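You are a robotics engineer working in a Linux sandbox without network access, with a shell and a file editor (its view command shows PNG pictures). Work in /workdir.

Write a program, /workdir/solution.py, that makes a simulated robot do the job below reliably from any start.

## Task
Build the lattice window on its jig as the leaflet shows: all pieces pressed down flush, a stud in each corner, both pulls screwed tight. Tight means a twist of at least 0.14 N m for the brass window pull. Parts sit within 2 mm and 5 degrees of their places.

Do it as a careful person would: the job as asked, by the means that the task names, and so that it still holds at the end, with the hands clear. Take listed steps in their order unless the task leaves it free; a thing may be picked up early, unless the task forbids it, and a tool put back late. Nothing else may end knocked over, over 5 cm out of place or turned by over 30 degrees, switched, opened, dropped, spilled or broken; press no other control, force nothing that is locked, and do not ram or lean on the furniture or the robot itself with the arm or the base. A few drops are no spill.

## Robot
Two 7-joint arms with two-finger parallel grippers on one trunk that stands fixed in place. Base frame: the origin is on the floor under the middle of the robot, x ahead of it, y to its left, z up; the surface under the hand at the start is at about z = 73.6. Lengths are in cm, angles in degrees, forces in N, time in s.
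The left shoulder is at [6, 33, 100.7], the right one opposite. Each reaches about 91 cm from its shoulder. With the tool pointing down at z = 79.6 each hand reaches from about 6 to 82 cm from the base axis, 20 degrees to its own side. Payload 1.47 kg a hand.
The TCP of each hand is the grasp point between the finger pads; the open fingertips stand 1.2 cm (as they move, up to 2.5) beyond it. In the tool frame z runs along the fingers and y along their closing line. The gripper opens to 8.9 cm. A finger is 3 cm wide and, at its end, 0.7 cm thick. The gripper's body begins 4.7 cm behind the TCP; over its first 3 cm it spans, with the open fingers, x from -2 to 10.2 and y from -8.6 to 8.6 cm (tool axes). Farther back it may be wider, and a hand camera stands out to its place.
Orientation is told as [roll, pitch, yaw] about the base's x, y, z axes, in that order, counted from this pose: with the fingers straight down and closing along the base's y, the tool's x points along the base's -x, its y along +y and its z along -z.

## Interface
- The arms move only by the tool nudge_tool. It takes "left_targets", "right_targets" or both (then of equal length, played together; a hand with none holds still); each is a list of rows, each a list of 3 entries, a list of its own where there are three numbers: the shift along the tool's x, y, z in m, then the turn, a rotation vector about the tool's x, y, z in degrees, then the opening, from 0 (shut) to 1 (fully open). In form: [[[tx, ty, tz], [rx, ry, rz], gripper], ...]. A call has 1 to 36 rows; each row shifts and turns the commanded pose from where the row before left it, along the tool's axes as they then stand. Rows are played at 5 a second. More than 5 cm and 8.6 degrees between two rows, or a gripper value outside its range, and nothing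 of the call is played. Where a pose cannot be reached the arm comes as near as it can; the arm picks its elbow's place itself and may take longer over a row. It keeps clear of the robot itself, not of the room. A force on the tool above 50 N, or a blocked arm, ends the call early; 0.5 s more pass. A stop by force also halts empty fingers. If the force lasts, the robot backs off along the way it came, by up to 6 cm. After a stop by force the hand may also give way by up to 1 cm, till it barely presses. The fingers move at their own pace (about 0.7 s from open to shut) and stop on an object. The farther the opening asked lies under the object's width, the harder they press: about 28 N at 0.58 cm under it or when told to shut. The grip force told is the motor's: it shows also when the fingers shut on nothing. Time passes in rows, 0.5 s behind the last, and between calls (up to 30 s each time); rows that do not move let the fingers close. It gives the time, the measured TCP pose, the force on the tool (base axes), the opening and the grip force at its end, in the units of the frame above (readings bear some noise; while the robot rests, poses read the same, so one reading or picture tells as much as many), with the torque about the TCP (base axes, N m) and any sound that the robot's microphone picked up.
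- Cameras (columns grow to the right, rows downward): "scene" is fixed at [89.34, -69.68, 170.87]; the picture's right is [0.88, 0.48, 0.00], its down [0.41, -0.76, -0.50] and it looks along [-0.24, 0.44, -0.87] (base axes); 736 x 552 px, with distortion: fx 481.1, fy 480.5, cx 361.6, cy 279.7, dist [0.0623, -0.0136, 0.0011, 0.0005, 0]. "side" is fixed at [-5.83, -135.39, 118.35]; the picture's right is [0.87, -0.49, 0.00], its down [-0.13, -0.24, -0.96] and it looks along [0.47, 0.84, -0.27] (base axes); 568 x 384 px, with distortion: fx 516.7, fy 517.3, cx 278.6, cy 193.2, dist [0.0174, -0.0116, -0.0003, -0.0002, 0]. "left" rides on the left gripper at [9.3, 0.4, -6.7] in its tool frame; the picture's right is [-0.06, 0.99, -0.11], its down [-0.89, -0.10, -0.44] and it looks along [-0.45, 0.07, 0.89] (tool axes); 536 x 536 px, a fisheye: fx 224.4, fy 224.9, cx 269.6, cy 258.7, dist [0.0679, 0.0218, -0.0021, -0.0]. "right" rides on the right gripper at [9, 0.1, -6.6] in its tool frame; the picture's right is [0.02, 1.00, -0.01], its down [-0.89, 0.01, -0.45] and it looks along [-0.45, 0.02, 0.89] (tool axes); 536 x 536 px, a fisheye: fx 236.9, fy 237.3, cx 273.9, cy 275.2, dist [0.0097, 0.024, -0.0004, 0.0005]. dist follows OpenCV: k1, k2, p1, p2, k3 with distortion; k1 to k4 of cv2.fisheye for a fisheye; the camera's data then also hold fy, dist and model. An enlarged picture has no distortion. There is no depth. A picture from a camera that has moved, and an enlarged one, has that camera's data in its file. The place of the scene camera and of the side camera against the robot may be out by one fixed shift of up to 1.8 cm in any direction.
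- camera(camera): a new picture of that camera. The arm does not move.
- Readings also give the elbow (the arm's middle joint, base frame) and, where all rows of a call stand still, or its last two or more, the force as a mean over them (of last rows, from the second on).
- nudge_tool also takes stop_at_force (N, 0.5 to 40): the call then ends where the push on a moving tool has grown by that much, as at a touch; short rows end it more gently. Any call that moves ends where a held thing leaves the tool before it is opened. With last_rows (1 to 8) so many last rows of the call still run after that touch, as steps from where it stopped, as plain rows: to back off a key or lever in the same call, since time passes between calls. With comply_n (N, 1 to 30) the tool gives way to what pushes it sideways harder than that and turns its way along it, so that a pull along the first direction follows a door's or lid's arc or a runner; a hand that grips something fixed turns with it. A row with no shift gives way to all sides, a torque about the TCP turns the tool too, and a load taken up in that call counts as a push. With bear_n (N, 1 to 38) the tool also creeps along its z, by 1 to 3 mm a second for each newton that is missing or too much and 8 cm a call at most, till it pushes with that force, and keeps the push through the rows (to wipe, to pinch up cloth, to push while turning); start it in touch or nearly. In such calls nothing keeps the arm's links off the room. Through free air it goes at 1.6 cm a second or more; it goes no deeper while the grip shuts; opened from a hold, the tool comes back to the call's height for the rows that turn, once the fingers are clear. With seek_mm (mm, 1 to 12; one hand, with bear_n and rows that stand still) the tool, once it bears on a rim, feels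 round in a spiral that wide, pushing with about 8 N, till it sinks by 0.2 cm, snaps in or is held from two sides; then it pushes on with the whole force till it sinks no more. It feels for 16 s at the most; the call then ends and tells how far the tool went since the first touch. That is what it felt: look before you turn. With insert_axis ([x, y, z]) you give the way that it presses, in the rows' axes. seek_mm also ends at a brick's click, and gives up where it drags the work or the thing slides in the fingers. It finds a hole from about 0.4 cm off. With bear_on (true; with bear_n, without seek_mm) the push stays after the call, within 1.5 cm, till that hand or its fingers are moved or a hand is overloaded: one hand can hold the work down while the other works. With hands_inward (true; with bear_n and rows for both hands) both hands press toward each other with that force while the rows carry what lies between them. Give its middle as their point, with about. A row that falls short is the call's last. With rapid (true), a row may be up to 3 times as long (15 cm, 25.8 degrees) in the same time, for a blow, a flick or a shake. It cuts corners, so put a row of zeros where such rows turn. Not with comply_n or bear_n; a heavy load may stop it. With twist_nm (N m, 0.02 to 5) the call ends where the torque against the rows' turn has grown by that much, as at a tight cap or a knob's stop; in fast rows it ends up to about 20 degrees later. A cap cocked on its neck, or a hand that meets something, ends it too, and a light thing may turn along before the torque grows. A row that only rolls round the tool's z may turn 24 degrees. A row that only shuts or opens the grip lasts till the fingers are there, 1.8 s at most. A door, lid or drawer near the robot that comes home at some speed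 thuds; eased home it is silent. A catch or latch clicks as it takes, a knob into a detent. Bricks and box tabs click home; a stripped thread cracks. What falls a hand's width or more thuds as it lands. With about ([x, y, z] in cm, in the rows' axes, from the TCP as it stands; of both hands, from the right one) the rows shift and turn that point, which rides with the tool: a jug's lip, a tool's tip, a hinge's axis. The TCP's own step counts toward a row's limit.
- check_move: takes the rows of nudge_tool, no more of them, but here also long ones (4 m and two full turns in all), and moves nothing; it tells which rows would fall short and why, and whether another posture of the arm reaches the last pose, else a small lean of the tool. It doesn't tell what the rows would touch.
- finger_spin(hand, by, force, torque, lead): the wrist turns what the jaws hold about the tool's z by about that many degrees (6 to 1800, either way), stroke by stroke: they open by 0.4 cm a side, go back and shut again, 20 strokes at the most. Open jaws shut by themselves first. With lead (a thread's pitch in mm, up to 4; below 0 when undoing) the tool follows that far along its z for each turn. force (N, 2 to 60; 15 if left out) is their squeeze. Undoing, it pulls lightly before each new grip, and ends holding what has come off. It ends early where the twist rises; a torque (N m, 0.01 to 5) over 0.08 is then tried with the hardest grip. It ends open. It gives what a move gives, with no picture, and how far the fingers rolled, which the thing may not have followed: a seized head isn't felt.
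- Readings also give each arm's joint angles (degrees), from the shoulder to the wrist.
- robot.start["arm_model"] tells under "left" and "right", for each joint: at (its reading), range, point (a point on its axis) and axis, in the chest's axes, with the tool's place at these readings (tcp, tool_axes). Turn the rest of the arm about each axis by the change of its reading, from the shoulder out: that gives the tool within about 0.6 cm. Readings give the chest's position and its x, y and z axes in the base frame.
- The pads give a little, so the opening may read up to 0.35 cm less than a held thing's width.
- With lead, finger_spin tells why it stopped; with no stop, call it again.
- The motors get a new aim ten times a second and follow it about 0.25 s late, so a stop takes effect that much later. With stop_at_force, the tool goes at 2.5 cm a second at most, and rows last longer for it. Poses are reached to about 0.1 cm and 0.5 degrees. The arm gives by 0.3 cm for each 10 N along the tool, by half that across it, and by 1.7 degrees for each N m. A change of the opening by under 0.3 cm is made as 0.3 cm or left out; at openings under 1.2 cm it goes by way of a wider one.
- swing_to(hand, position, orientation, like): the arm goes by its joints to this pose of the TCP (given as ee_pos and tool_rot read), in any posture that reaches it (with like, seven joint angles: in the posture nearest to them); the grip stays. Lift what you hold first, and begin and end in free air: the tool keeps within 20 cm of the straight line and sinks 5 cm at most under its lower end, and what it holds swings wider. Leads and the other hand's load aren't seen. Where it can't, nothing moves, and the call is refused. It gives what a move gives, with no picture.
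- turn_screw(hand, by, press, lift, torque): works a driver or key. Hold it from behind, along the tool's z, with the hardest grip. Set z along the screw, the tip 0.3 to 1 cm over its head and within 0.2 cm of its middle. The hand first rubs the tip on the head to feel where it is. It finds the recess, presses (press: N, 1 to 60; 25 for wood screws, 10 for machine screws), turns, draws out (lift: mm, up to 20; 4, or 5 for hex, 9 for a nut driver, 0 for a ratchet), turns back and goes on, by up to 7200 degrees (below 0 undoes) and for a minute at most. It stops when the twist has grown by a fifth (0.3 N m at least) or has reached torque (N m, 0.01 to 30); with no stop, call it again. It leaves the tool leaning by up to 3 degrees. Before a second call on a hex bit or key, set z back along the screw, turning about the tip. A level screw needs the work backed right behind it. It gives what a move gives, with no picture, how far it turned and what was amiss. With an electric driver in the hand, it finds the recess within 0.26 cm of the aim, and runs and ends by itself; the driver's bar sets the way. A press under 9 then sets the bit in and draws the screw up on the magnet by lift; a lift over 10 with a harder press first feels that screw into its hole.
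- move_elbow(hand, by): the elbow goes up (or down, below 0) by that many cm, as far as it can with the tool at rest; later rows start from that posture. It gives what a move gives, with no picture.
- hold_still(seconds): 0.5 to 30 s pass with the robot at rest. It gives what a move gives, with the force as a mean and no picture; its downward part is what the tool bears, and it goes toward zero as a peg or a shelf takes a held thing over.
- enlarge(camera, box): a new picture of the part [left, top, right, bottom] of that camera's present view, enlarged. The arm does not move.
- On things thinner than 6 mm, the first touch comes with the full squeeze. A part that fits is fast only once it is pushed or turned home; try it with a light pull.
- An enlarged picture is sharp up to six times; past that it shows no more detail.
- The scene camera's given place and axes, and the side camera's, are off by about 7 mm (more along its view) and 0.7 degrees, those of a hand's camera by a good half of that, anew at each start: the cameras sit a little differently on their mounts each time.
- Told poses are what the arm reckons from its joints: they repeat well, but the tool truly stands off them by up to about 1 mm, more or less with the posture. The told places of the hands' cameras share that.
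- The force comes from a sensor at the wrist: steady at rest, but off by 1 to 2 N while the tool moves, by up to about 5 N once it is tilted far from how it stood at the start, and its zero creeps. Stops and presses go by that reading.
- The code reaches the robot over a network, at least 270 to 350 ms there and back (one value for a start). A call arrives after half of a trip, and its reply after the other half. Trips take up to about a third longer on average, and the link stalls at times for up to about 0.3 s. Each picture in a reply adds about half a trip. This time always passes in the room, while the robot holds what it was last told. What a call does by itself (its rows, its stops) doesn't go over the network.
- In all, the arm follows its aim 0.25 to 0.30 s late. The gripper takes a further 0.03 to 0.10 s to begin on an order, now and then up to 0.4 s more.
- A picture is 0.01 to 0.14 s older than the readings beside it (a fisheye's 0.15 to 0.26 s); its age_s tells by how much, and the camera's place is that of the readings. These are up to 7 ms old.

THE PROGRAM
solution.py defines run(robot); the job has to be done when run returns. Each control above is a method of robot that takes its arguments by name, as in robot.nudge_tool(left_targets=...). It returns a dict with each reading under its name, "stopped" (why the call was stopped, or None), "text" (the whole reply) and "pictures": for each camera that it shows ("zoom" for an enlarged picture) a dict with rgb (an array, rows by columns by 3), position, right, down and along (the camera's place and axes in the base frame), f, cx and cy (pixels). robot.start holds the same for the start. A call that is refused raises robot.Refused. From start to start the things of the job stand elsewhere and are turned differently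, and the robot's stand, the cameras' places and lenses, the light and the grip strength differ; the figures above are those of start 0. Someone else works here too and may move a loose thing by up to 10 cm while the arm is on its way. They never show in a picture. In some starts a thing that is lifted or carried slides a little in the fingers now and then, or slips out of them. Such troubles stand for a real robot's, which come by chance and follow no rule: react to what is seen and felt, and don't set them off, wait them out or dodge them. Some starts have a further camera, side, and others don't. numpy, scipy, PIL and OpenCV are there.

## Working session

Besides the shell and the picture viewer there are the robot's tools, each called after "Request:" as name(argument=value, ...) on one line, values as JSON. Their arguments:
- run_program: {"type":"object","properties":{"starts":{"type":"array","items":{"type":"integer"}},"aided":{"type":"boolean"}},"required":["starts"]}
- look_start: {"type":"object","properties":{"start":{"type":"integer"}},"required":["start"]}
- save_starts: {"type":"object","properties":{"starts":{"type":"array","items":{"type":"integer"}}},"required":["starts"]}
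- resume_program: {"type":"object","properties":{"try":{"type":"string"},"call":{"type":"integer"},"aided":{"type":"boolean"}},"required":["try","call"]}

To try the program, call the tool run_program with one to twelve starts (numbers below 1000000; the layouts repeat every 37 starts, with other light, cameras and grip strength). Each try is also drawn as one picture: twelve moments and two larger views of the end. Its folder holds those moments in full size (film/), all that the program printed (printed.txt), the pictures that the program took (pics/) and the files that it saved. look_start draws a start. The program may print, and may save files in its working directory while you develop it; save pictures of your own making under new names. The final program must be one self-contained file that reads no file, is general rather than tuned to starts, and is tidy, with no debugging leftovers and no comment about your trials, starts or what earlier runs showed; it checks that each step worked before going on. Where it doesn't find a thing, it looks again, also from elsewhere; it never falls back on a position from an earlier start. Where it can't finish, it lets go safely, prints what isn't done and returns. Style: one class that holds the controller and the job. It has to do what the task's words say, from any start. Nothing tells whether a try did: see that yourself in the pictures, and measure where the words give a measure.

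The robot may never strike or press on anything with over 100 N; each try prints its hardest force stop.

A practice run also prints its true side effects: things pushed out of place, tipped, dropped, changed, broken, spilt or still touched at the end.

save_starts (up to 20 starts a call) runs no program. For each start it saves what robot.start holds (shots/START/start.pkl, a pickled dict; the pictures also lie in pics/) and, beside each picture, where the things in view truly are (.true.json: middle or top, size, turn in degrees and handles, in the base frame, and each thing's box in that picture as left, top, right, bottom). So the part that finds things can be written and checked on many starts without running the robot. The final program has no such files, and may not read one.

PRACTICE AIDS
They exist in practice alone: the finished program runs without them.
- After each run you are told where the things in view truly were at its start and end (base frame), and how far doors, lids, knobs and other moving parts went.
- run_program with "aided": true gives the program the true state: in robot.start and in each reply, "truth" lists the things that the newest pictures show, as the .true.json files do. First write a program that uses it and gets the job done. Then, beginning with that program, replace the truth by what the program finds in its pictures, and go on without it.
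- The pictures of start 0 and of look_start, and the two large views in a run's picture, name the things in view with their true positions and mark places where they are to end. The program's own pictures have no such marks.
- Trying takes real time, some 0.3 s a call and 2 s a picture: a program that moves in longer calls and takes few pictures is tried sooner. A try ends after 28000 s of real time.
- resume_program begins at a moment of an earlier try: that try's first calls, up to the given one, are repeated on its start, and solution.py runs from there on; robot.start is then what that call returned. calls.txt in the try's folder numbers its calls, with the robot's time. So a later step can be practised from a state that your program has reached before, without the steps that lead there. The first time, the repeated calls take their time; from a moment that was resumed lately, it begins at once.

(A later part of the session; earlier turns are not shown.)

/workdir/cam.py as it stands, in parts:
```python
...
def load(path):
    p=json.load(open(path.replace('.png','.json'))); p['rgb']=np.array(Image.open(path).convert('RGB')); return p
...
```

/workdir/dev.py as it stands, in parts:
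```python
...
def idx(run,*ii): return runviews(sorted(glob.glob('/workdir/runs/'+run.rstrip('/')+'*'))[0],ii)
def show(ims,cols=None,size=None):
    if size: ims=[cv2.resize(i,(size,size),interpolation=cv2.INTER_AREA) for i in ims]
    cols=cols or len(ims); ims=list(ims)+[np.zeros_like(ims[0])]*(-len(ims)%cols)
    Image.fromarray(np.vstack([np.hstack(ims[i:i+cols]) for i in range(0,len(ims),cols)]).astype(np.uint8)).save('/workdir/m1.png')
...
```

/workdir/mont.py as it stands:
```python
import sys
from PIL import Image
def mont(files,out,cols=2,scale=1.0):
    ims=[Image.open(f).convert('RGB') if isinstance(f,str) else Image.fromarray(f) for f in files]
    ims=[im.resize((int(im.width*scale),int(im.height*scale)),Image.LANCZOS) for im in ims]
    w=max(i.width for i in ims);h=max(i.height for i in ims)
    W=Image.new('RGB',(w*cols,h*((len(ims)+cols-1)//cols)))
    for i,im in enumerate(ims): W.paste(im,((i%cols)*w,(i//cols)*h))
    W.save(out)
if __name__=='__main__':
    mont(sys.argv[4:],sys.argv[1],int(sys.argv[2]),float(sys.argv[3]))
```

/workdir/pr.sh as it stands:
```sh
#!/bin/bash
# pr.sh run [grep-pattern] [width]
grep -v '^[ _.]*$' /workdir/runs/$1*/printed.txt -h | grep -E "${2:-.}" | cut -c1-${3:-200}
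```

```bash
cd /workdir && cat src/h_small.py src/i_job.py devhooks.py
```

```text
    # ------------------------------------------------------------ the studs and pulls

    def turned_grasps(self, thing):
        """The ways in which either hand can take a stud or pull by its head, as it lies."""
        shape, obstacles, grasps = thing.shape, self.obstacles(thing), []
        for spin, pitch in itertools.product(range(0, 360, 15), range(-180, 180, 5)):
            frame = thing.pose @ tool_pose(shape.head * Z, spin, pitch)
            lean = angle_between(frame[:3, 2], -Z)
            if lean > 63 or abs(frame[2, 1]) > 0.25:
                continue
            strains = {hand: self.strain(hand, frame @ shift(0, 0, -2)) for hand in HANDS}
            for side, depth in shape.grips if min(strains.values()) < np.inf else ():
                hold = tool_pose(shape.head * Z, 0, pitch) @ shift(-side, 0, depth - 2.5)
                pose = thing.pose @ turn(spin * Z) @ hold
                opening, play = self.best_opening(pose, shape.width + 0.1, obstacles)
                cost = 0.03 * lean + 6 * abs(frame[2, 1]) + self.head_cost(side, depth, play)
                grasps += [Record(hand=hand, hold=turn(spin * Z) @ hold, plain_hold=hold, width=shape.width,
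                                  opening=opening, cost=cost + strain + self.swing_cost(hand, pose), note=(spin, pitch, side, depth, round(play, 2)))
                           for hand, strain in strains.items() if play > 0.04 and strain < np.inf]
        best = {}
        for grasp in sorted(grasps, key=lambda grasp: grasp.cost):
            best.setdefault((grasp.hand, grasp.plain_hold.tobytes()), grasp)
        return list(best.values())

    def swing_cost(self, hand, pose):
        """A small cost for turning the camera away from pointing outwards."""
        return 0.004 * abs(heading(-apply(inverse(pose), self.shoulder(hand))))

    def askew_grasps(self, thing):
        """Grasps at any angle to a lying stud or pull, good only for laying it down elsewhere."""
        obstacles, grasps = self.obstacles(thing), []
        points = corners_of(thing.shape, thing.pose)
        for yaw, pitch, (side, depth) in itertools.product(range(0, 360, 10), (0, 20), thing.shape.grips):
            pose = tool_pose(head_of(thing), yaw, pitch) @ shift(-side, 0, depth - 2.5)
            x, y, z = apply(inverse(pose), points).T
            between = y[(np.abs(x) < 1.7) & (z < 2.6)]
            pose, width = pose @ shift(0, (between.max() + between.min()) / 2, 0), np.ptp(between)
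            opening, play = self.best_opening(pose, round(width, 1), obstacles)
            hold = inverse(thing.pose) @ pose
            cost = 0.03 * pitch + width + self.head_cost(side, depth, play)
            grasps += [Record(hand=hand, hold=hold, plain_hold=hold, width=width, opening=opening,
                              cost=cost + self.strain(hand, pose) + self.swing_cost(hand, pose), note=("askew", yaw, pitch, side, depth, round(play, 2)))
                       for hand in HANDS if play > 0.04]
        return sorted(grasps, key=lambda grasp: grasp.cost)

    def head_cost(self, side, depth, play):
        """A cost for taking a head near the edge of the pads, or with little room."""
        return 0.8 * abs(side) + 3 * max(0, 0.6 - depth) + 40 * max(0, 0.45 - play) ** 2 + self.whim()

    def turned_plan(self, thing, grasps, targets):
        """The best grasp and target for a stud or pull; the fingers may stop it short of a seat."""
        obstacles, best = self.obstacles(thing), Record(cost=np.inf)
        seats = [(target, target.pose @ turn(spin * Z)) for target in targets for spin in target.spins]
        for grasp, (target, seat) in itertools.product(grasps, seats):
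            if grasp.cost + target.cost >= best.cost:
                continue
            pose = seat @ grasp.plain_hold
            short = max(0, target.surface + 0.17 - apply(pose, 2.5 * Z)[2] + 1.5 * abs(pose[2, 0]))
            pose, lean = raised(pose, short), np.degrees(np.arccos(np.clip(-pose[2, 2], -1, 1)))
            if short > target.leeway or lean > 63:
                continue
            cost = (grasp.cost + target.cost + 0.03 * lean + 2 * short
                    + self.strain(grasp.hand, pose) + self.swing_cost(grasp.hand, pose))
            if cost < best.cost:
                opening, play = self.best_opening(raised(pose, 0.2), round(grasp.width, 1) + 0.1, obstacles)
                cost += 40 * max(0, 0.35 - play) ** 2 + self.whim()
                if cost < best.cost and play > 0.2:
                    best = Record(cost=cost, grasp=grasp, target=target, seat=raised(seat, short),
                                  short=short, opening=opening)
        return best

    def window_holes(self, shape):
        return [hole(shape, self.jig @ place, 0, place) for place in self.free(shape)]

    def rack_holes(self, thing):
        """The rack's empty holes; none for a thing that is in one already."""
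        tops = [apply(rack.pose, top) for rack in self.loose(RACK) for top in RACK_HOLES]
        if any(norm(apply(thing.pose, thing.shape.pin * Z) - top) < 0.7 for top in tops):
            return []
        heads = [head_of(other) for other in self.others(thing) if other.shape.turned]
        return [hole(thing.shape, shift(*top - thing.shape.pin * Z), 5 + 0.04 * abs(top[1]))
                for top in tops if all(norm(head - top - Z) > 2.3 for head in heads)]

    def beds(self, thing):
        """Free spots to lay a stud or pull on its side, such that a leaning hand can take it up."""
        shape, obstacles, spots = thing.shape, self.obstacles(thing), []
        leaning = tool_pose(shape.head * Z, 0, -35) @ shift(0.9, 0, -2.4)
        for x, y in itertools.product(range(-9, 4, 3), range(-42, 43, 3)):
            spot = apply(self.jig, [x, y, 0 if abs(y) < 17 else -BOARD])
            if gap_to(obstacles, spot + lathe((0, 0.3), (1.5, 0.3), (3, 0.3))) > 0.25:
                for yaw in range(0, 360, 30):
                    pose = axis_pose(shape, spot + 1.3 * Z, turn(yaw * Z)[:3, 0]) @ leaning
                    cost = min(self.strain(hand, pose) + 3 * self.swing_cost(hand, pose) for hand in HANDS)
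                    if cost < 4 and gap_to(obstacles, apply(pose, hand_points(4.0))) > 0.5:
                        spots.append((cost + 0.04 * abs(y) + self.whim(), yaw, *spot))
        beds = []
        for (cost, yaw, *spot), tilt in itertools.product(sorted(spots)[:40], (90, 106)):
            pose = turn(yaw * Z) @ turn(tilt * Y) @ shift(0, 0, -shape.head)
            pose = shift(*spot) @ raised(pose, -corners_of(shape, pose)[:, 2].min())
            beds.append(Record(pose=pose, place=None, surface=spot[2], leeway=0.55, spins=(0, 180),
                               cost=12 + cost + 0.02 * tilt, mouth=None))
        return beds

    def next_move(self, thing, goals):
        """A move into one of the goals, else to the rack, else onto its side for a better grasp."""
        grasps = self.turned_grasps(thing)
        plan = self.turned_plan(thing, grasps, goals + self.rack_holes(thing))
        if plan.cost > 16:
            grasps += self.askew_grasps(thing) if abs(thing.pose[2, 2]) < 0.6 else []
            plan = min(plan, self.turned_plan(thing, grasps, self.beds(thing)), key=lambda plan: plan.cost)
        return plan

    def sight_hole(self, view, mouth, hidden):
        """Where a view shows the mouth of a hole that is expected at a point; None if nowhere."""
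        pose, share = max((fit_outlines([(view, disc, hidden)], shift(*mouth), [0.4, 0.4, 0, 0, 0, 0],
                                        (0.6, 0.4, 0.2, 0.1)) for disc in MOUTHS), key=lambda fit: fit[1])
        log("  hole", pose[:3, 3] - mouth, share, "view", view.index)
        return pose[:3, 3] if share > 0.6 else None

    def sight_held_turned(self, view, thing, hold):
        """How the hand truly holds a stud or pull, if it has plainly slid in the fingers."""
        guess = view.tool @ inverse(hold)
        pose, share = fit_outlines([(view, thing.shape, None)], guess, [0.4, 0.03, 0.1, 0.5, 6, 0],
                                   (0.6, 0.4, 0.25, 0.12))
        log("  in hand", (inverse(guess) @ pose)[:3, 3], turn_of(inverse(guess) @ pose), share)
        return inverse(pose) @ view.tool if share > 0.7 and norm((pose - guess)[:3, 3]) > 0.25 else hold

    def skirt(self, hand, goal):
        """Carries a small part round the window, whose cells it could not be fetched out of."""
        start, end = apply(inverse(self.jig), [self.aim[hand][:3, 3], goal[:3, 3]])[:, :2]
        corners = [np.array([-14.5, side * 18.5]) for side in (1, -1)]
        beside = np.array([end[0], np.sign(end[1]) * 18.5])
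        routes = [[*way, *last] for count in range(3) for way in itertools.permutations(corners, count)
                  for last in ([], [beside])]

        def length(route):
            legs = list(zip([start] + route, route + [end]))
            crossed = sum((np.abs(np.linspace(a, b, 40)) < [9, 12.5]).all(1).any() for a, b in legs)
            return sum(norm(b - a) + 1 for a, b in legs) + 100 * crossed

        for point in min(routes, key=length):
            via = shift(*self.jig[:3, :2] @ (point - end)) @ goal
            via[2, 3] = self.table + 9
            if self.stretch(hand, via) < 64:
                self.travel(hand, via, step=3.0)

    def set_turned(self, thing, plan):
        """Carries a held stud or pull to its target and lets go; puts it back if it won't go in."""
        hand, hold, shape, target = plan.grasp.hand, plan.grasp.plain_hold, thing.shape, plan.target
        seat, depth = plan.seat, shape.pin - plan.short
        if target.place is not None:
            self.skirt(hand, seat @ hold)
        if self.travel(hand, raised(seat @ hold, depth + 2.2), step=3.0) or not self.holds(plan.grasp):
            return False
        if target.mouth is not None:
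            view = self.look(hand, target.mouth + 1.5 * Z, 80)
            hold = self.sight_held_turned(view, thing, hold)
            hidden = grown(silhouette(view, shape.solids, view.tool @ inverse(hold)), 4)
            mouth = self.sight_hole(view, target.mouth, hidden)
            if mouth is not None:
                seat = shift(*mouth - target.mouth) @ seat
        goal = seat @ hold
        self.settle(hand, raised(goal, depth + 0.5))
        self.line(hand, goal, 0.2, rest=1, stop_at_force=4)
        log("  lowered", (self.tool(hand) - goal)[:3, 3], "of", depth, self.reading[hand + "_contact_force"])
        if target.mouth is not None and self.seek(hand, goal, min(0.55, depth - 0.2)) > depth - 0.2:
            self.put_back(hand, thing.pose @ plan.grasp.hold, plan.grasp.opening)
            return False
        held = self.holds(plan.grasp)
        self.release(hand, plan.opening)
        thing.pose = raised(seat, -plan.short)
        return held

    def put_back(self, hand, pose, opening):
        """Sets what a hand holds down where it came from."""
        log("PUT BACK")
        self.skirt(hand, pose)
        self.travel(hand, raised(pose, 2.5))
        self.line(hand, pose, 0.2, stop_at_force=4)
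        self.release(hand, opening)

    def move_turned(self, thing, plan):
        """Carries out a move of a stud or pull; tells whether it worked."""
        log("move", thing.shape.name, plan.cost, "from", head_of(thing), thing.pose[:3, 2], "to", plan.seat[:3, 3], plan.seat[:3, 2], plan.short, plan.opening)
        moved = self.take(thing, plan.grasp) and self.set_turned(thing, plan)
        if moved and plan.target.place is not None:
            return self.fasten(thing, plan.target.place)
        return moved and self.inspect(thing) or self.forget(thing)

    def fasten(self, thing, place):
        """Presses a stud home or screws a pull tight; tells whether it then is at its proper height."""
        thing.place, thing.pose = place, self.jig @ place
        if thing.shape is PULL and not self.screw(thing):
            return self.forget(thing)
        return not abs(self.press(thing, thing.shape.height * Z) + 0.08) > FLUSH or self.forget(thing)

    def add_turned(self, shape):
        """Moves one loose stud or pull on towards a hole in the window.

        A pull that already stands in its hole may have taken the thread, and is not lifted.
        """
        for thing, place in itertools.product(self.loose(shape), self.free(shape)):
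            x, y, z = apply(inverse(self.jig @ place), head_of(thing)) - shape.head * Z
            if np.hypot(x, y) < 0.4 and z < (0.65 if shape is PULL else 0.2) and thing.pose[2, 2] > 0.96:
                log("LODGED", shape.name, x, y, z)
                return self.fasten(thing, place)
        moves = [(thing, self.next_move(thing, self.window_holes(shape))) for thing in self.loose(shape)]
        thing, plan = min(moves, key=lambda move: move[1].cost)
        if plan.cost == np.inf:
            self.drag(thing)
            return self.forget(thing)
        return self.move_turned(thing, plan)

    def clearing_move(self):
        """A move of a stud or pull that stands on the jig or touches a loose piece, if there is one."""
        pieces = [part for thing in self.loose(*PIECES) for part in prisms_of(thing)]
        for thing in self.loose(PULL) + self.loose(STUD) if pieces else ():
            touching = gap_to(np.array(pieces), corners_of(thing.shape, thing.pose)) < 0.2
            if self.on_jig(thing) or touching and abs(thing.pose[2, 2]) > 0.3:
                plan = self.next_move(thing, [])
                if plan.cost < (np.inf if self.on_jig(thing) else 22):
                    return thing, plan
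        return None

    # ------------------------------------------------------------ screwing a pull in

    def strokes(self, thing):
        """The hand that screws a pull in, its pose at the start of a stroke and the stroke's angle."""
        options = []
        for hand, pitch, span, first in itertools.product(HANDS, (0, 10, 18, 26), (180, 90, 45), range(0, 360, 10)):
            hold = tool_pose((PULL.head + 0.15) * Z, 0, pitch) @ shift(0, 0, -1.8)
            poses = [shift(*thing.pose[:3, 3]) @ turn(angle * Z) @ hold
                     for angle in np.linspace(first, first - span, 7)]
            cost = max(self.strain(hand, pose) for pose in poses)
            options.append((cost + 0.05 * pitch + 60 / span + (hand != self.active), hand, poses[0], span))
        return min(options, key=lambda option: option[0])[1:]

    def twist(self, hand, point):
        """The torque (N m) on a hand about the upright through a point."""
        lever = (self.tool(hand)[:3, 3] - point) / 100
        return self.reading[hand + "_wrist_torque"][2] + np.cross(lever, self.force(hand))[2]

    def screw(self, thing):
        """Turns a pull in, stroke by stroke and slowly once it binds; tells whether it is tight."""
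        hand, start, span = self.strokes(thing)
        axis = thing.pose[:3, 3].copy()
        log("screw", hand, angle_between(start[:3, 2], -Z), span)

        def turned_by(angle):
            return shift(*axis) @ turn(-angle * Z) @ shift(*-axis) @ start

        self.use(hand)
        self.opening[hand] = 3.7
        if self.travel(hand, raised(start, 2.5)) or self.line(hand, start, 0.4, rest=2, stop_at_force=6):
            return False
        angle = total = twist = 0.0
        while twist < TIGHT and total < 6 * 360:
            idle = self.twist(hand, axis)
            if all(abs(self.grip(hand, 0.0) - PULL.width) > 0.5 for _ in range(2)):
                log("  GRIP", self.reading[hand + "_width"])
                break
            while twist < TIGHT and angle < span:
                if twist < 0.06:
                    sweep_on = [turned_by(at) for at in np.linspace(angle, span, int(span - angle) // 3 + 2)[1:]]
                    bound = self.play(hand, sweep_on, twist_nm=0.08)
                    angle = norm(turn_of(inverse(start) @ self.tool(hand))) if bound else span
                    if not bound:
                        break
                angle += 2
                self.play(hand, [turned_by(angle)] * 3)
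                twist = self.twist(hand, axis) - idle
            self.grip(hand, 3.7)
            back = 45 * (angle // 45) * (twist < TIGHT)
            self.play(hand, [turned_by(angle - min(at, back)) for at in np.arange(0, back + 8, 7.5)])
            self.realign(hand)
            angle, total = angle - back, total + back
        log("  screwed", total + angle, twist)
        self.release(hand, 3.7)
        return twist >= TIGHT

    # ------------------------------------------------------------ the whole job

    def let_go(self):
        """Lowers whatever a hand still holds until it rests on something, and opens."""
        for hand in HANDS:
            if self.opening[hand] == 0 and self.reading[hand + "_width"] > 0.4:
                drop = self.table + 2.5 - self.aim[hand][2, 3]
                self.line(hand, raised(self.aim[hand], drop), 0.4, stop_at_force=4)
                self.release(hand, self.reading[hand + "_width"] + 1.2)

    def advance(self, shape):
        """Makes one move towards building in a part of a shape; tells whether it worked."""
        move = self.clearing_move()
        if move:
            return self.move_turned(*move)
        if not self.loose(shape):
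            return False
        return self.add_turned(shape) if shape.turned else self.add_piece(shape)

    def build_in(self, shape):
        """Fills one place; after a move that fails it looks at everything again."""
        waiting, self.setbacks = len(self.free(shape)), 0
        for _ in range(24):
            if self.advance(shape):
                if len(self.free(shape)) < waiting:
                    return True
            elif self.setbacks < MOST_SETBACKS:
                self.setbacks += 1
                log("SETBACK", self.setbacks, (self.reading["stopped"] or "")[:80])
                self.let_go()
                self.survey()
            else:
                break
        return False

    def build(self):
        """Goes through the leaflet's steps in their order, as far as they can be done."""
        for hand in HANDS:
            self.park(hand)
        if not self.locate_jig():
            print("The jig was not found.")
            return
        self.survey()
        for shape, places in STEPS:
            if not all(self.build_in(shape) for _ in places):
                return

    def finish(self):
        """Lets go, takes the hands clear and reports."""
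        self.let_go()
        for hand in HANDS:
            self.park(hand)
            self.grip(hand, FULL_OPENING)
        left = [f"{len(self.free(shape))} x {shape.name}" for shape, _ in STEPS if self.free(shape)]
        print("Not built in: " + ", ".join(left) + "." if left else "The window is built.")


def run(robot):
    builder = WindowBuilder(robot)
    try:
        builder.build()
    except robot.Refused as refusal:
        print("A move was refused:", refusal)
    builder.finish()


import pickle as _pk, os as _os
np.set_printoptions(precision=2, suppress=True, linewidth=200, legacy="1.25")
_B = []
_V = []
def log(*a):
    print("[%.0f]" % (_B[0].reading["clock"] if _B else 0), *[round(x, 2) if isinstance(x, float) else x for x in a])
def keep(b, view):
    if not _B: _B.append(b)
    _V.append(dict(pose=view.pose, told=view.told, tool=view.tool, clear=np.packbits(view.clear), clock=b.reading["clock"], f=view.lens["f"], cx=view.lens["cx"],
                   jig=b.jig, table=b.table, things=[(t.shape.name, t.pose, t.place is not None) for t in b.things], err=dict(b.mount_error), leaflet=b.leaflet))
    view.index = len(_V) - 1
_run = run
def run(robot):
    try:
        _run(robot)
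    finally:
        _pk.dump(_V, open("views.pkl", "wb"))
    print(" " * 2450 + ".")
def checkpoint(b, name):
    d = {k: v for k, v in b.__dict__.items() if k not in ("robot", "reading", "lens", "things")}
    d["things"] = [(t.shape.name, t.pose, t.place, getattr(t, "rough", None)) for t in b.things]
    _pk.dump(d, open("ck_%s.pkl" % name, "wb")); log("CHECKPOINT", name, b.reading["clock"])
def restore(robot):
    import base64
    b = WindowBuilder(robot); d = _pk.loads(base64.b64decode(_CK)); _B.append(b)
    S = {s.name: (s, p) for s, p in STEPS + [(RACK, [])]}
    d["things"] = [Record(shape=S[n][0], pose=p, rough=r, place=None if q is None else [x for x in S[n][1] if np.allclose(x, q, atol=0.5)][0]) for n, p, q, r in d["things"]]
    b.__dict__.update(d); return b
```

```bash
cd /workdir && ./pr.sh 026_start18 . 200 | awk -F'[][]' '$2>=1200 && $2<=1830' | cut -c1-190; ls runs/026_start18*/ runs/026_start18*/film; grep -n "" runs/026_start18*/calls.txt | awk -F'[ :]+' '{print}' | sed -n 1,3p
```

```text
[1201]   press right [  0.  -13.8   4.1] pitch 0.0 proud 0.0 [-1.3, -0.8, 1.0] None
[1202] move pull 1.09 from [ 75.65 -24.37  75.95] [0. 0. 1.] to [66.91 13.01 75.87] [0. 0. 1.] 0 4.2
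[1202] take pull right (180, 15, 0, 0.75, 0.5) 4.2
[1220]   closed  2.67 [ 0.02 -0.01  0.05]
[1230]   in hand [ 0.06  0.   -0.01] [-0.05 -0.41 -0.  ] 0.64
[1230]   hole [0. 0. 0.] 0.0 view 88
[1239]   lowered [ 0.01  0.01 -0.04] of 0.8 [-0.2, -0.5, -0.4]
[1242] screw left 0.0 180
[1325]   GRIP 0.0
[1325]   screwed 540.0 0.0
[1328] SETBACK 1 
[1360] leaflet 0.4 85.39 0.03 13.5
[1374]   realign [-0.13 -0.23  0.06]
[1375] inspect pull [58.33 21.59  1.55] [-0.99  0.06 -0.16] 0.57 views 99
[1385] inspect pull [63.92 21.23  1.54] [ 1.    0.01 -0.09] 0.57 views 102
[1394] inspect pull [68.52 20.91  1.57] [ 1.   -0.02 -0.08] 0.57 views 105
[1403] inspect pull [73.03 20.45  1.87] [ 0.99 -0.15 -0.07] 0.46 views 108
[1413] inspect pull [72.58 17.47  1.36] [-0.68 -0.73  0.03] 0.8 views 111
[1413] survey missing [] views 89
[1413] move pull 19.22 from [72.58 17.47 74.88] [-0.68 -0.73  0.03] to [63.84 22.56 74.86] [-0. -1.  0.] 0 4.8
[1413] take pull left ('askew', 90, 0, 0, 0.75, 0.5) 4.7
[1420]   seen [0.  0.1 0. ] [-0.  0.  0.] 0.67 True
[1426]   seen [ 0.01 -0.01  0.  ] [-0.  0.  0.] 0.79 True
[1429]   closed stopped in row 6 (left hand): the force on the tool changed  4.72 [ 0.09 -0.05  0.98]
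[1431] SETBACK 2 
[1464] leaflet 0.39 85.39 0.03 13.5
[1478] inspect pull [58.05 21.62  1.54] [-0.98  0.03 -0.17] 0.56 views 126
[1488] inspect pull [59.2  21.62  1.6 ] [ 1.    0.06 -0.  ] 0.55 views 129
[1497] inspect pull [63.8  21.41  1.6 ] [ 1.    0.   -0.07] 0.58 views 132
[1506] inspect pull [68.22 21.19  1.42] [ 0.9  -0.03 -0.43] 0.58 views 135
[1516] inspect pull [72.91 20.92  1.85] [ 1.   -0.03 -0.05] 0.52 views 138
[1525] inspect pull [72.57 17.51  1.38] [-0.68 -0.73  0.02] 0.88 views 141
[1525] survey missing [] views 116
[1525] move pull 19.86 from [72.57 17.51 74.87] [-0.68 -0.73  0.02] to [59.03 21.2  74.86] [-0.5   0.87  0.  ] 0 4.8
[1525] take pull left ('askew', 270, 0, 0, 0.75, 0.5) 4.7
[1533]   seen [0.05 0.   0.  ] [ 0.  0. -0.] 0.74 True
[1539]   seen [0.02 0.01 0.  ] [ 0.  0. -0.] 0.63 True
[1542]   closed stopped in row 7 (left hand): the force on the tool changed  4.75 [ 0.16 -0.1   0.62]
[1544] SETBACK 3 
[1551]   realign [-0.02  0.01 -0.26]
[1579]   realign [-0.03 -0.16  0.22]
[1583] leaflet 0.4 85.39 0.03 13.5
[1598] inspect pull [59.1  21.33  1.79] [ 1.    0.02 -0.01] 0.54 views 156
[1607] inspect pull [63.73 21.17  1.78] [ 1.    0.01 -0.03] 0.56 views 159
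[1616] inspect pull [68.3  21.07  1.83] [ 1.    0.02 -0.02] 0.56 views 162
[1626] inspect pull [72.55 17.51  1.39] [-0.68 -0.74  0.04] 0.87 views 165
[1626] survey missing [] views 146
[1626] move pull 19.94 from [72.55 17.51 74.88] [-0.68 -0.74  0.04] to [71.02 18.16 74.86] [-0.5   0.87  0.  ] 0 4.8
[1626] take pull left ('askew', 270, 0, 0, 0.75, 0.5) 4.7
[1633]   seen [ 0.09 -0.02  0.  ] [-0.  0.  0.] 0.67 True
[1637]   seen [0.   0.13 0.  ] [-0.  0.  0.] 0.58 True
[1642]   closed  4.72 [ 0.02  0.   -0.1 ]
[1644] SETBACK 4 
[1682] leaflet 0.39 85.39 0.03 13.5
[1697] inspect pull [72.89 17.43  1.4 ] [ 0.02 -1.    0.03] 0.94 views 180
[1697] survey missing [] views 170
[1697] move pull 17.93 from [72.89 17.43 74.88] [ 0.02 -1.    0.03] to [63.2  23.22 74.86] [-1.  0.  0.] 0 4.2
[1697] take pull left (0, -100, 0, 0.75, 0.39) 4.2
[1710]   seen [0.   0.57 0.  ] [ 0.  0. -0.] 0.51 True
[1715]   closed  2.48 [-0.    0.01  0.02]
[1724]   STOP the pose is out of reach [61.4  23.25  5.27] [-0.25 -0.03 -0.99]
[1726]   lowered [0.24 0.03 2.13] of 0.8 [0.6, -0.1, 0.0]
[1737] inspect pull [62.63 21.88  1.44] [ 0.93  0.01 -0.38] 0.59 views 185
[1737] SETBACK 5 
[1770] leaflet 0.4 85.46 -0.26 13.5
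[1786] inspect pull [62.8  28.57  1.29] [-0.89  0.46 -0.  ] 0.94 views 198
[1786] survey missing [] views 188
[1786] move pull 6.25 from [62.8  28.57 74.86] [-0.89  0.46 -0.  ] to [66.82 13.01 75.82] [0. 0. 1.] 0.02 4.2
[1786] take pull left (0, -55, 0, 0.3, 0.42) 4.2
[1801]   closed  2.48 [-0.03 -0.01 -0.02]
[1805]   STOP stopped in row 4 (left hand): the held thing left the tool; the commanded pose is now the  [62.27 27.36  9.09] [  4.09 -12.61  -0.28]
[1805] SETBACK 6 stopped in row 4 (left hand): the held thing left the tool; the commanded pose i
runs/026_start18/:
calls.txt
film
film.png
pics
printed.txt
solution.py
views.pkl

runs/026_start18/film:
00_0s.png
01_58s.png
02_146s.png
03_228s.png
04_451s.png
05_695s.png
06_955s.png
07_1175s.png
08_1614s.png
09_1989s.png
10_2576s.png
11_2724s.png
1:1 0.2 s camera
2:2 0.8 s camera
3:3 6.8 s nudge_tool
```

```bash
cd /workdir && cat dev.py; ls runs | tail -22
```

```text
import glob, json, os
from PIL import Image
open('/tmp/all_src.py','w').write(''.join(open(f).read() for f in sorted(glob.glob('/workdir/src/*.py')))); exec(compile(open('/tmp/all_src.py').read(),'/tmp/all_src.py','exec'))
from mont import mont
np.set_printoptions(precision=2,suppress=True,linewidth=160)
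def loadpic(path):
    p=json.load(open(path.replace('.png','.json'))); p['rgb']=np.array(Image.open(path).convert('RGB')); return p
def draw(view,items,scale=1,img=None):
    im=np.ascontiguousarray(view.rgb.astype(np.uint8)) if img is None else img
    im=cv2.resize(im,None,fx=scale,fy=scale,interpolation=cv2.INTER_CUBIC)
    for solids,pose in items:
        for s in solids:
            px=(project(view,rim(view,apply(pose,s),0.5)[0])+0.5)*scale-0.5
            cv2.polylines(im,[np.round(px*8).astype(np.int32)],True,(0,255,255),1,cv2.LINE_AA,3)
    return im
import pickle
def runviews(run,idx=None):
    V=pickle.load(open(run+'/views.pkl','rb'))
    fs=[f for f in sorted(glob.glob(run+'/pics/*.png'),key=lambda f:int(os.path.basename(f).split('_')[0])) if not os.path.basename(f).startswith('000')][-len(V):]
    out=[]
    for i in (range(len(V)) if idx is None else idx):
        d=V[i]; v=make_view(loadpic(fs[i])); assert abs(v.lens['cx']-d['cx'])<1e-6
        v.pose=d['pose']; v.tool=d['tool']; v.clear=np.unpackbits(d['clear'])[:v.clear.size].reshape(v.clear.shape)>0; v.meta=d; v.file=fs[i]; v.index=i; out.append(v)
    return out
def log(*a): print(*[round(x,2) if isinstance(x,float) else x for x in a])
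def truth(start):
    seen={}
    for f in glob.glob(f'/workdir/shots/{start}/pics/*.true.json'):
        for th in json.load(open(f))['things']: seen[(th['name'],tuple(th['centre']))]=th
    return list(seen.values())
SH={s.name:s for s in [RACK]+[s for s,_ in STEPS]}
def things(v): return [Record(shape=SH[n],pose=p,place=(inverse(v.meta['jig'])@p if q else None)) for n,p,q in v.meta['things']]
def at(run,*clocks):
    run=sorted(glob.glob('/workdir/runs/'+run.rstrip('/')+'*'))[0]
    V=pickle.load(open(run+'/views.pkl','rb')); c=np.array([d['clock'] for d in V])
    return runviews(run,[int(np.abs(c-t).argmin()) for t in clocks])
def idx(run,*ii): return runviews(sorted(glob.glob('/workdir/runs/'+run.rstrip('/')+'*'))[0],ii)
def show(ims,cols=None,size=None):
    if size: ims=[cv2.resize(i,(size,size),interpolation=cv2.INTER_AREA) for i in ims]
    cols=cols or len(ims); ims=list(ims)+[np.zeros_like(ims[0])]*(-len(ims)%cols)
    Image.fromarray(np.vstack([np.hstack(ims[i:i+cols]) for i in range(0,len(ims),cols)]).astype(np.uint8)).save('/workdir/m1.png')
def crop(v,point,cm,items=(),size=260,img=None):
    c=project(v,point); h=cm*v.lens['f']/norm(point-v.pose[:3,3]); k=size/2/h
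    M=np.array([[k,0,size/2-k*c[0]],[0,k,size/2-k*c[1]]])
    im=cv2.warpAffine(np.clip(v.rgb if img is None else img,0,255).astype(np.uint8),M,(size,size),flags=cv2.INTER_CUBIC)
    for solids,pose in items:
        for s in solids:
            px=project(v,rim(v,apply(pose,s),0.5)[0])*k+M[:,2]
            cv2.polylines(im,[np.round(px*8).astype(np.int32)],True,(0,255,255),1,cv2.LINE_AA,3)
    return im
def offline(start,ck=None,view=None):
    """a builder with no robot, from a checkpoint or from a logged view"""
    st=pickle.load(open(f'/workdir/shots/{start}/start.pkl','rb'))
    R=Record(start=st,camera=lambda camera:st)
    b=WindowBuilder(R)
    if ck:
        d=pickle.load(open(ck,'rb')); T=[(n,p,q) for n,p,q,r in d.pop('things')]; b.__dict__.update(d)
    else:
        m=view.meta; b.jig,b.table,b.leaflet=m['jig'],m['table'],m['leaflet']; T=[(n,p,inverse(b.jig)@p if q else None) for n,p,q in m['things']]
    P=dict((s.name,p) for s,p in STEPS)
    b.things=[Record(shape=SH[n],pose=p,place=None if q is None else min(P[n],key=lambda x:norm((x-q)[:3,3]))) for n,p,q in T]
    return b
022_start6
022_start7
023_start13
024_start13
025_start10
025_start11
025_start12
025_start13
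025_start3
025_start7
025_start8
025_start9
026_start14
026_start15
026_start16
026_start17
026_start18
026_start19
026_start41
026_start42
026_start43
026_start9
```

```bash
cd /workdir && awk '$2>1195 && $2<1335' runs/026_start18/calls.txt | head -60; cat > /tmp/v.py <<'E'
from dev import *
vs=idx('026_start18',86,87,88,89,92,111)
show([v.rgb for v in vs],3,440)
E
python3 -c "exec(open('/tmp/v.py').read())"
```

```text
571 1196.4 s nudge_tool
572 1198.0 s nudge_tool
573 1200.7 s nudge_tool
574 1201.9 s nudge_tool
575 1206.8 s nudge_tool
576 1207.1 s enlarge
577 1209.0 s nudge_tool
578 1210.4 s nudge_tool
579 1211.4 s nudge_tool
580 1212.8 s nudge_tool
581 1213.9 s nudge_tool
582 1215.3 s nudge_tool
583 1215.7 s enlarge
584 1218.1 s nudge_tool
585 1219.6 s nudge_tool
586 1221.6 s nudge_tool
587 1224.4 s nudge_tool
588 1228.3 s nudge_tool
589 1230.5 s nudge_tool
590 1230.8 s enlarge
591 1232.3 s nudge_tool
592 1233.8 s nudge_tool
593 1234.8 s nudge_tool
594 1236.2 s nudge_tool
595 1238.7 s nudge_tool
596 1240.1 s nudge_tool
597 1241.7 s nudge_tool
598 1246.8 s nudge_tool
599 1250.5 s nudge_tool
600 1253.1 s nudge_tool
601 1254.7 s nudge_tool
602 1262.7 s nudge_tool
603 1268.6 s nudge_tool
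604 1270.0 s nudge_tool
605 1276.0 s nudge_tool
606 1277.6 s nudge_tool
607 1285.7 s nudge_tool
608 1291.5 s nudge_tool
609 1293.0 s nudge_tool
610 1299.0 s nudge_tool
611 1300.4 s nudge_tool
612 1308.5 s nudge_tool
613 1314.3 s nudge_tool
614 1315.7 s nudge_tool
615 1321.8 s nudge_tool
616 1323.4 s nudge_tool
617 1324.7 s nudge_tool
618 1326.1 s nudge_tool
619 1327.8 s nudge_tool
620 1331.2 s nudge_tool
621 1331.5 s enlarge
622 1334.0 s nudge_tool
623 1334.3 s enlarge
```

View /workdir/m1.png

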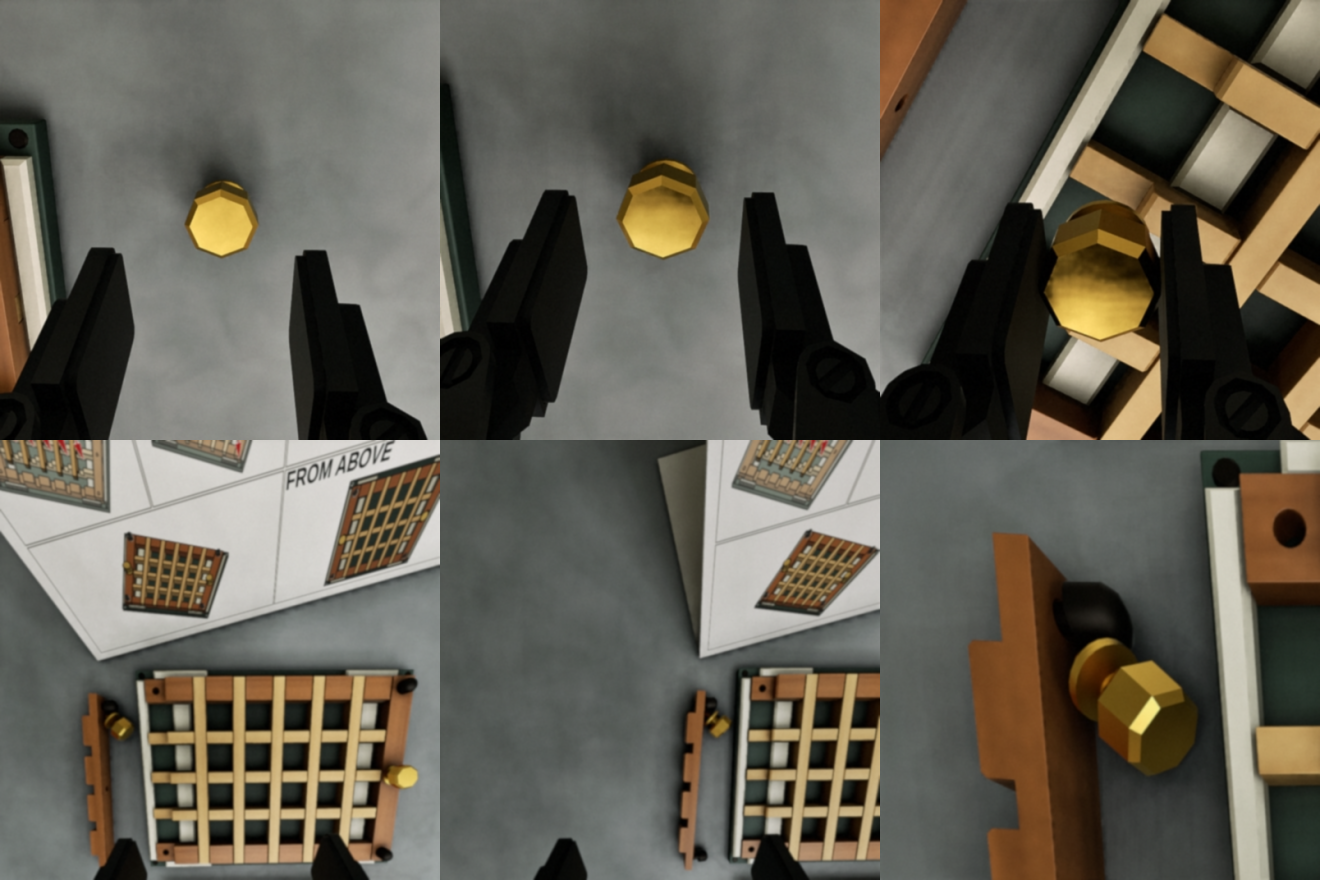

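```bash
cd /workdir && ./pr.sh 026_start18 . 200 | awk -F'[][]' '$2>=800 && $2<=1200' | cut -c1-170; cat > /tmp/v.py <<'E'
from dev import *
import pickle
V=pickle.load(open('runs/026_start18/views.pkl','rb'))
print([(i,round(V[i]['clock'])) for i in range(68,90)])
ims=[np.array(Image.open(f'runs/026_start18/film/{n}.png').convert('RGB')) for n in ('05_695s','06_955s','07_1175s','08_1614s')]
print(ims[0].shape)
show(ims,2)
E
python3 -c "exec(open('/tmp/v.py').read())"
```

```text
[820]   closed  1.6 [-0.02  0.01  0.03]
[826]   in hand [ 0.03  0.03 -0.03] [-0.32  1.61  0.  ] 0.87
[826]   hole [ 0.1  -0.01  0.  ] 1.0 view 73
[837]   lowered [-0.04 -0.03 -0.03] of 1.23 [-0.2, 0.3, -0.4]
[845]   press right [-9.8  13.8   3.25] pitch 0.0 proud -0.11 [0.0, -0.3, 0.8] None
[846] move stud 0.57 from [ 44.18 -13.18  75.6 ] [0. 0. 1.] to [ 57.07 -14.57  75.44] [0. 0. 1.] 0.27 3.3
[846] take stud right (210, 0, 0, 0.6, 0.5) 2.8
[868]   closed  1.6 [ 0.03 -0.02 -0.03]
[873]   in hand [ 0.14  0.01 -0.04] [-0.26  1.67  0.  ] 0.97
[873]   hole [-0.  0.  0.] 1.0 view 76
[879]   lowered [ 0.01  0.   -0.03] of 1.23 [0.1, 0.1, -0.1]
[887]   press right [ -9.8  -13.8    3.25] pitch 0.0 proud -0.12 [0.5, -0.2, 1.0] None
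[888] move stud 1.65 from [43.38 11.39 75.6 ] [0. 0. 1.] to [76.71 13.   75.69] [0. 0. 1.] 0.52 3.3
[888] take stud left (150, 10, 0, 0.6, 0.5) 3.3
[911]   closed  1.6 [ 0.   -0.02  0.02]
[916]   in hand [ 0.11  0.02 -0.04] [-0.14  0.04  0.  ] 0.9
[916]   hole [ 0.01 -0.1   0.  ] 1.0 view 79
[925]   lowered [ 0.03 -0.03 -0.03] of 0.98 [0.4, -0.1, 0.0]
[933]   press left [ 9.8  13.8   3.25] pitch 10.0 proud -0.1 [0.5, 0.1, 0.8] None
[935] move stud 1.8 from [44.93 -6.28 75.6 ] [0. 0. 1.] to [ 76.55 -14.62  75.62] [0. 0. 1.] 0.52 3.3
[935] take stud right (180, 10, 0, 0.6, 0.5) 3.3
[952]   seen [-0.04  0.    0.  ] [0. 0. 0.] 0.76 True
[956]   closed  1.6 [ 0.07 -0.03 -0.03]
[964]   in hand [ 0.18  0.03 -0.08] [-0.37  1.69 -0.  ] 1.0
[964]   hole [ 0.08 -0.12  0.  ] 1.0 view 82
[972]   lowered [0.02 0.02 0.04] of 0.98 [0.1, 0.5, 0.3]
[980]   press right [  9.8  -13.8    3.25] pitch 10.0 proud -0.09 [-0.1, -0.5, 0.8] None
[982] move pull 0.02 from [ 50.61 -31.13  75.95] [0. 0. 1.] to [ 66.87 -14.59  75.87] [0. 0. 1.] 0 4.2
[982] take pull right (180, 0, 0, 0.75, 0.5) 4.2
[997]   closed  2.6 [ 0.02  0.03 -0.04]
[1002]   in hand [0.05 0.01 0.03] [-0.08  1.4   0.  ] 0.28
[1002]   hole [-0.03 -0.05  0.  ] 1.0 view 85
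[1007]   lowered [0.05 0.03 0.55] of 0.8 [-0.9, 0.4, -1.2]
[1030]   SOUGHT [0.05 0.03 0.55] [-0.03 -0.1   0.27]  [ 1.4  1.8 -1. ]
[1033] screw right 0.0 180
[1194]   screwed 1070.8 0.4
[(68, 747), (69, 756), (70, 765), (71, 808), (72, 816), (73, 826), (74, 858), (75, 864), (76, 873), (77, 900), (78, 906), (79, 916), (80, 946), (81, 952), (82, 964), (83, 986), (84, 992), (85, 1002), (86, 1207), (87, 1215), (88, 1230), (89, 1331)]
(400, 640, 3)
```

View /workdir/m1.png

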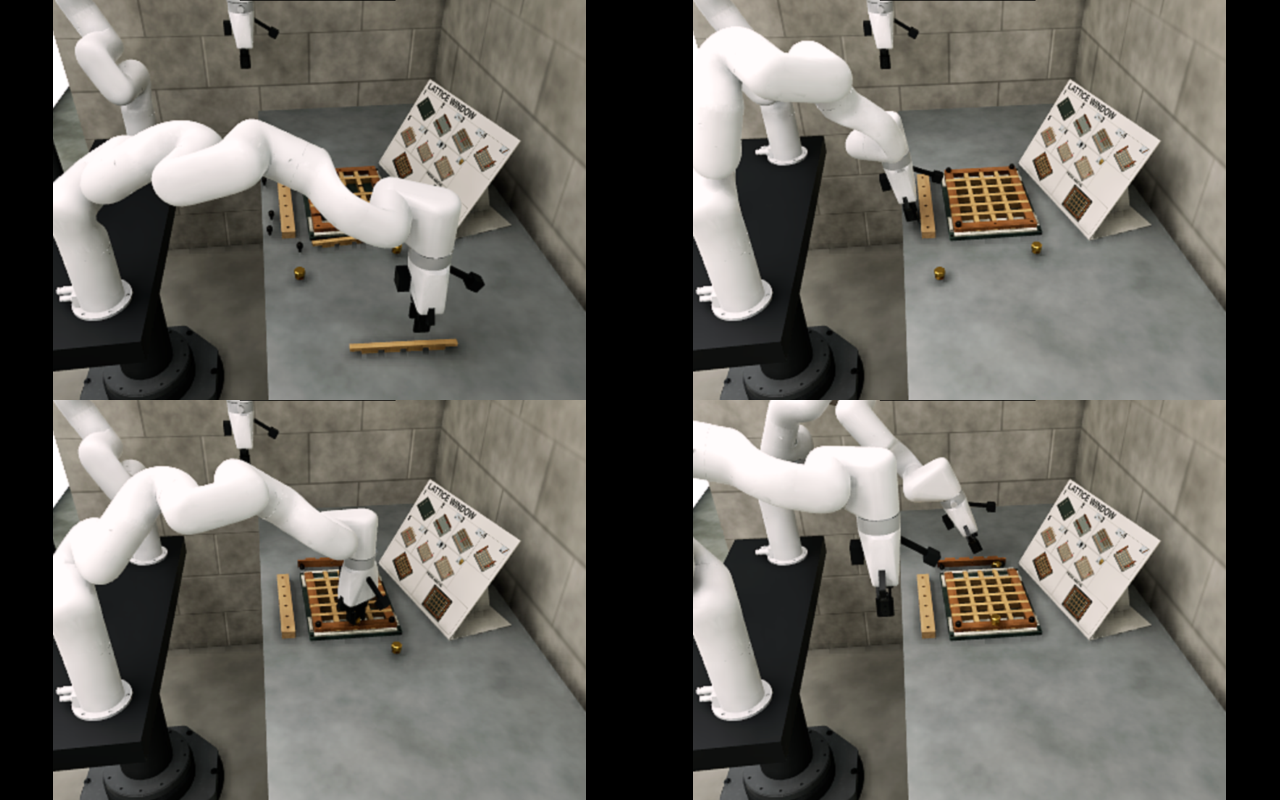

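```bash
cd /workdir && cp solution.py sol_026_dev.py && awk '$2>950 && $2<1197' runs/026_start18/calls.txt | awk '{printf "%s:%s ", $1, $2}'; cat > solution.py <<'E'
def run(robot):
    r = robot.camera(camera="scene")
    for t in r["truth"]:
        if "short frame" in t["name"] or "stud" in t["name"]:
            print(t["name"], t.get("centre"))
E
```

```text
486:950.4 487:951.8 488:952.1 489:954.6 490:956.2 491:958.3 492:960.9 493:963.9 494:964.2 495:965.7 496:967.1 497:968.2 498:969.6 499:972.2 500:973.7 501:975.3 502:977.6 503:980.4 504:981.8 505:986.4 506:986.7 507:988.5 508:990.0 509:991.0 510:992.4 511:992.7 512:995.2 513:996.8 514:998.9 515:1001.7 516:1002.0 517:1003.5 518:1004.9 519:1007.0 520:1024.7 521:1025.9 522:1027.2 523:1028.4 524:1029.7 525:1031.1 526:1032.7 527:1036.2 528:1038.8 529:1040.3 530:1051.9 531:1057.8 532:1059.2 533:1065.2 534:1066.6 535:1074.7 536:1080.5 537:1082.1 538:1088.2 539:1089.6 540:1100.8 541:1106.6 542:1108.1 543:1114.1 544:1115.7 545:1123.8 546:1129.6 547:1131.0 548:1137.0 549:1138.5 550:1148.1 551:1153.9 552:1155.3 553:1161.4 554:1163.0 555:1171.1 556:1175.1 557:1176.5 558:1178.0 559:1179.4 560:1180.8 561:1182.2 562:1183.7 563:1185.1 564:1186.6 565:1188.0 566:1189.5 567:1190.9 568:1192.3 569:1193.6 570:1194.8 571:1196.4 
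```

Request:
resume_program(try="026_start18", call=570, aided=true)

```text
start 18: the program ran to its end; ended at 1195 s after 1 calls; force stops 0; side effects: none; picture: runs/027_start18/film.png
truly, at the start (base frame, cm): long frame piece middle [58.3, -35.4, 74.5], turned 179.0 degrees; long frame piece middle [61.8, 25.0, 74.5], turned -4.0 degrees; long lattice bar middle [63.9, 30.9, 74.5], turned 2.0 degrees; long lattice bar middle [65.4, -27.5, 74.5], turned -6.0 degrees; long lattice bar middle [68.8, 49.8, 74.5], turned 34.0 degrees; short frame piece middle [54.8, -41.1, 74.5], turned -175.0 degrees; short frame piece middle [67.1, 35.4, 74.5], turned 177.0 degrees; short lattice bar middle [63.7, -31.6, 74.5], turned 0.0 degrees; short lattice bar middle [57.1, 19.6, 74.5], turned -173.0 degrees; short lattice bar middle [65.8, -18.9, 74.5], turned 4.0 degrees; short lattice bar middle [69.8, -54.0, 74.5], turned -2.0 degrees; short lattice bar middle [59.0, -47.2, 74.5], turned 9.0 degrees; iron corner stud middle [44.9, -6.3, 75.1], turned 67.0 degrees; iron corner stud middle [51.5, -21.0, 75.1], turned -79.0 degrees; iron corner stud middle [44.1, -13.2, 75.1], turned -140.0 degrees; iron corner stud middle [43.4, 11.5, 75.1], turned -79.0 degrees
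truly, at the end (base frame, cm): long frame piece middle [76.6, -0.8, 75.7], turned -90.0 degrees; long frame piece middle [57.0, -0.6, 75.7], turned -90.0 degrees; long lattice bar middle [62.2, -0.7, 75.7], turned -90.0 degrees; long lattice bar middle [71.4, -0.7, 75.7], turned 90.0 degrees; long lattice bar middle [66.8, -0.7, 75.7], turned -90.0 degrees; short frame piece middle [66.8, -14.5, 75.7], turned 179.0 degrees; short frame piece middle [65.5, 21.1, 74.8], turned 176.0 degrees; short lattice bar middle [66.8, -0.7, 75.7], turned 0.0 degrees; short lattice bar middle [66.9, 8.1, 75.7], turned 180.0 degrees; short lattice bar middle [66.8, 3.7, 75.7], turned 0.0 degrees; short lattice bar middle [66.8, -9.5, 75.7], turned 0.0 degrees; short lattice bar middle [66.8, -5.1, 75.7], turned 0.0 degrees; iron corner stud middle [76.6, -14.6, 76.5], turned 66.0 degrees; iron corner stud middle [55.7, 20.1, 74.6], turned 24.0 degrees; iron corner stud middle [57.0, -14.4, 76.5], turned -154.0 degrees; iron corner stud middle [75.2, 19.3, 74.7], turned 0.0 degrees
short frame piece [66.8, -14.5, 75.7]
short frame piece [65.5, 21.1, 74.8]
iron corner stud [76.6, -14.6, 76.5]
iron corner stud [55.7, 20.1, 74.6]
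iron corner stud [57.0, -14.4, 76.5]
iron corner stud [75.2, 19.3, 74.7]
```

Request:
resume_program(try="026_start18", call=519, aided=true)

```text
start 18: the program ran to its end; ended at 1008 s after 1 calls; force stops 0; side effects: lw pull is still touched; picture: runs/028_start18/film.png
truly, at the start (base frame, cm): long frame piece middle [58.3, -35.4, 74.5], turned 179.0 degrees; long frame piece middle [61.8, 25.0, 74.5], turned -4.0 degrees; long lattice bar middle [63.9, 30.9, 74.5], turned 2.0 degrees; long lattice bar middle [65.4, -27.5, 74.5], turned -6.0 degrees; long lattice bar middle [68.8, 49.8, 74.5], turned 34.0 degrees; short frame piece middle [54.8, -41.1, 74.5], turned -175.0 degrees; short frame piece middle [67.1, 35.4, 74.5], turned 177.0 degrees; short lattice bar middle [63.7, -31.6, 74.5], turned 0.0 degrees; short lattice bar middle [57.1, 19.6, 74.5], turned -173.0 degrees; short lattice bar middle [65.8, -18.9, 74.5], turned 4.0 degrees; short lattice bar middle [69.8, -54.0, 74.5], turned -2.0 degrees; short lattice bar middle [59.0, -47.2, 74.5], turned 9.0 degrees; iron corner stud middle [44.9, -6.3, 75.1], turned 67.0 degrees; iron corner stud middle [51.5, -21.0, 75.1], turned -79.0 degrees; iron corner stud middle [44.1, -13.2, 75.1], turned -140.0 degrees; iron corner stud middle [43.4, 11.5, 75.1], turned -79.0 degrees
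truly, at the end (base frame, cm): long frame piece middle [76.6, -0.8, 75.7], turned -90.0 degrees; long frame piece middle [57.0, -0.7, 75.7], turned -90.0 degrees; long lattice bar middle [62.2, -0.7, 75.7], turned -90.0 degrees; long lattice bar middle [71.4, -0.8, 75.7], turned 90.0 degrees; long lattice bar middle [66.8, -0.7, 75.7], turned -90.0 degrees; short frame piece middle [66.8, -14.6, 75.9], turned 180.0 degrees; short frame piece middle [65.5, 21.1, 74.8], turned 176.0 degrees; short lattice bar middle [66.8, -0.7, 75.7], turned 0.0 degrees; short lattice bar middle [66.9, 8.0, 75.7], turned 180.0 degrees; short lattice bar middle [66.8, 3.7, 75.7], turned 0.0 degrees; short lattice bar middle [66.8, -9.5, 75.7], turned 0.0 degrees; short lattice bar middle [66.8, -5.1, 75.7], turned 0.0 degrees; iron corner stud middle [76.5, -14.6, 76.6], turned 68.0 degrees; iron corner stud middle [55.7, 20.1, 74.6], turned 24.0 degrees; iron corner stud middle [57.0, -14.5, 76.8], turned -154.0 degrees; iron corner stud middle [75.2, 19.3, 74.7], turned 0.0 degrees
short frame piece [66.8, -14.6, 75.9]
short frame piece [65.5, 21.1, 74.8]
iron corner stud [76.5, -14.6, 76.6]
iron corner stud [55.7, 20.1, 74.6]
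iron corner stud [57.0, -14.5, 76.8]
iron corner stud [75.2, 19.3, 74.7]
```

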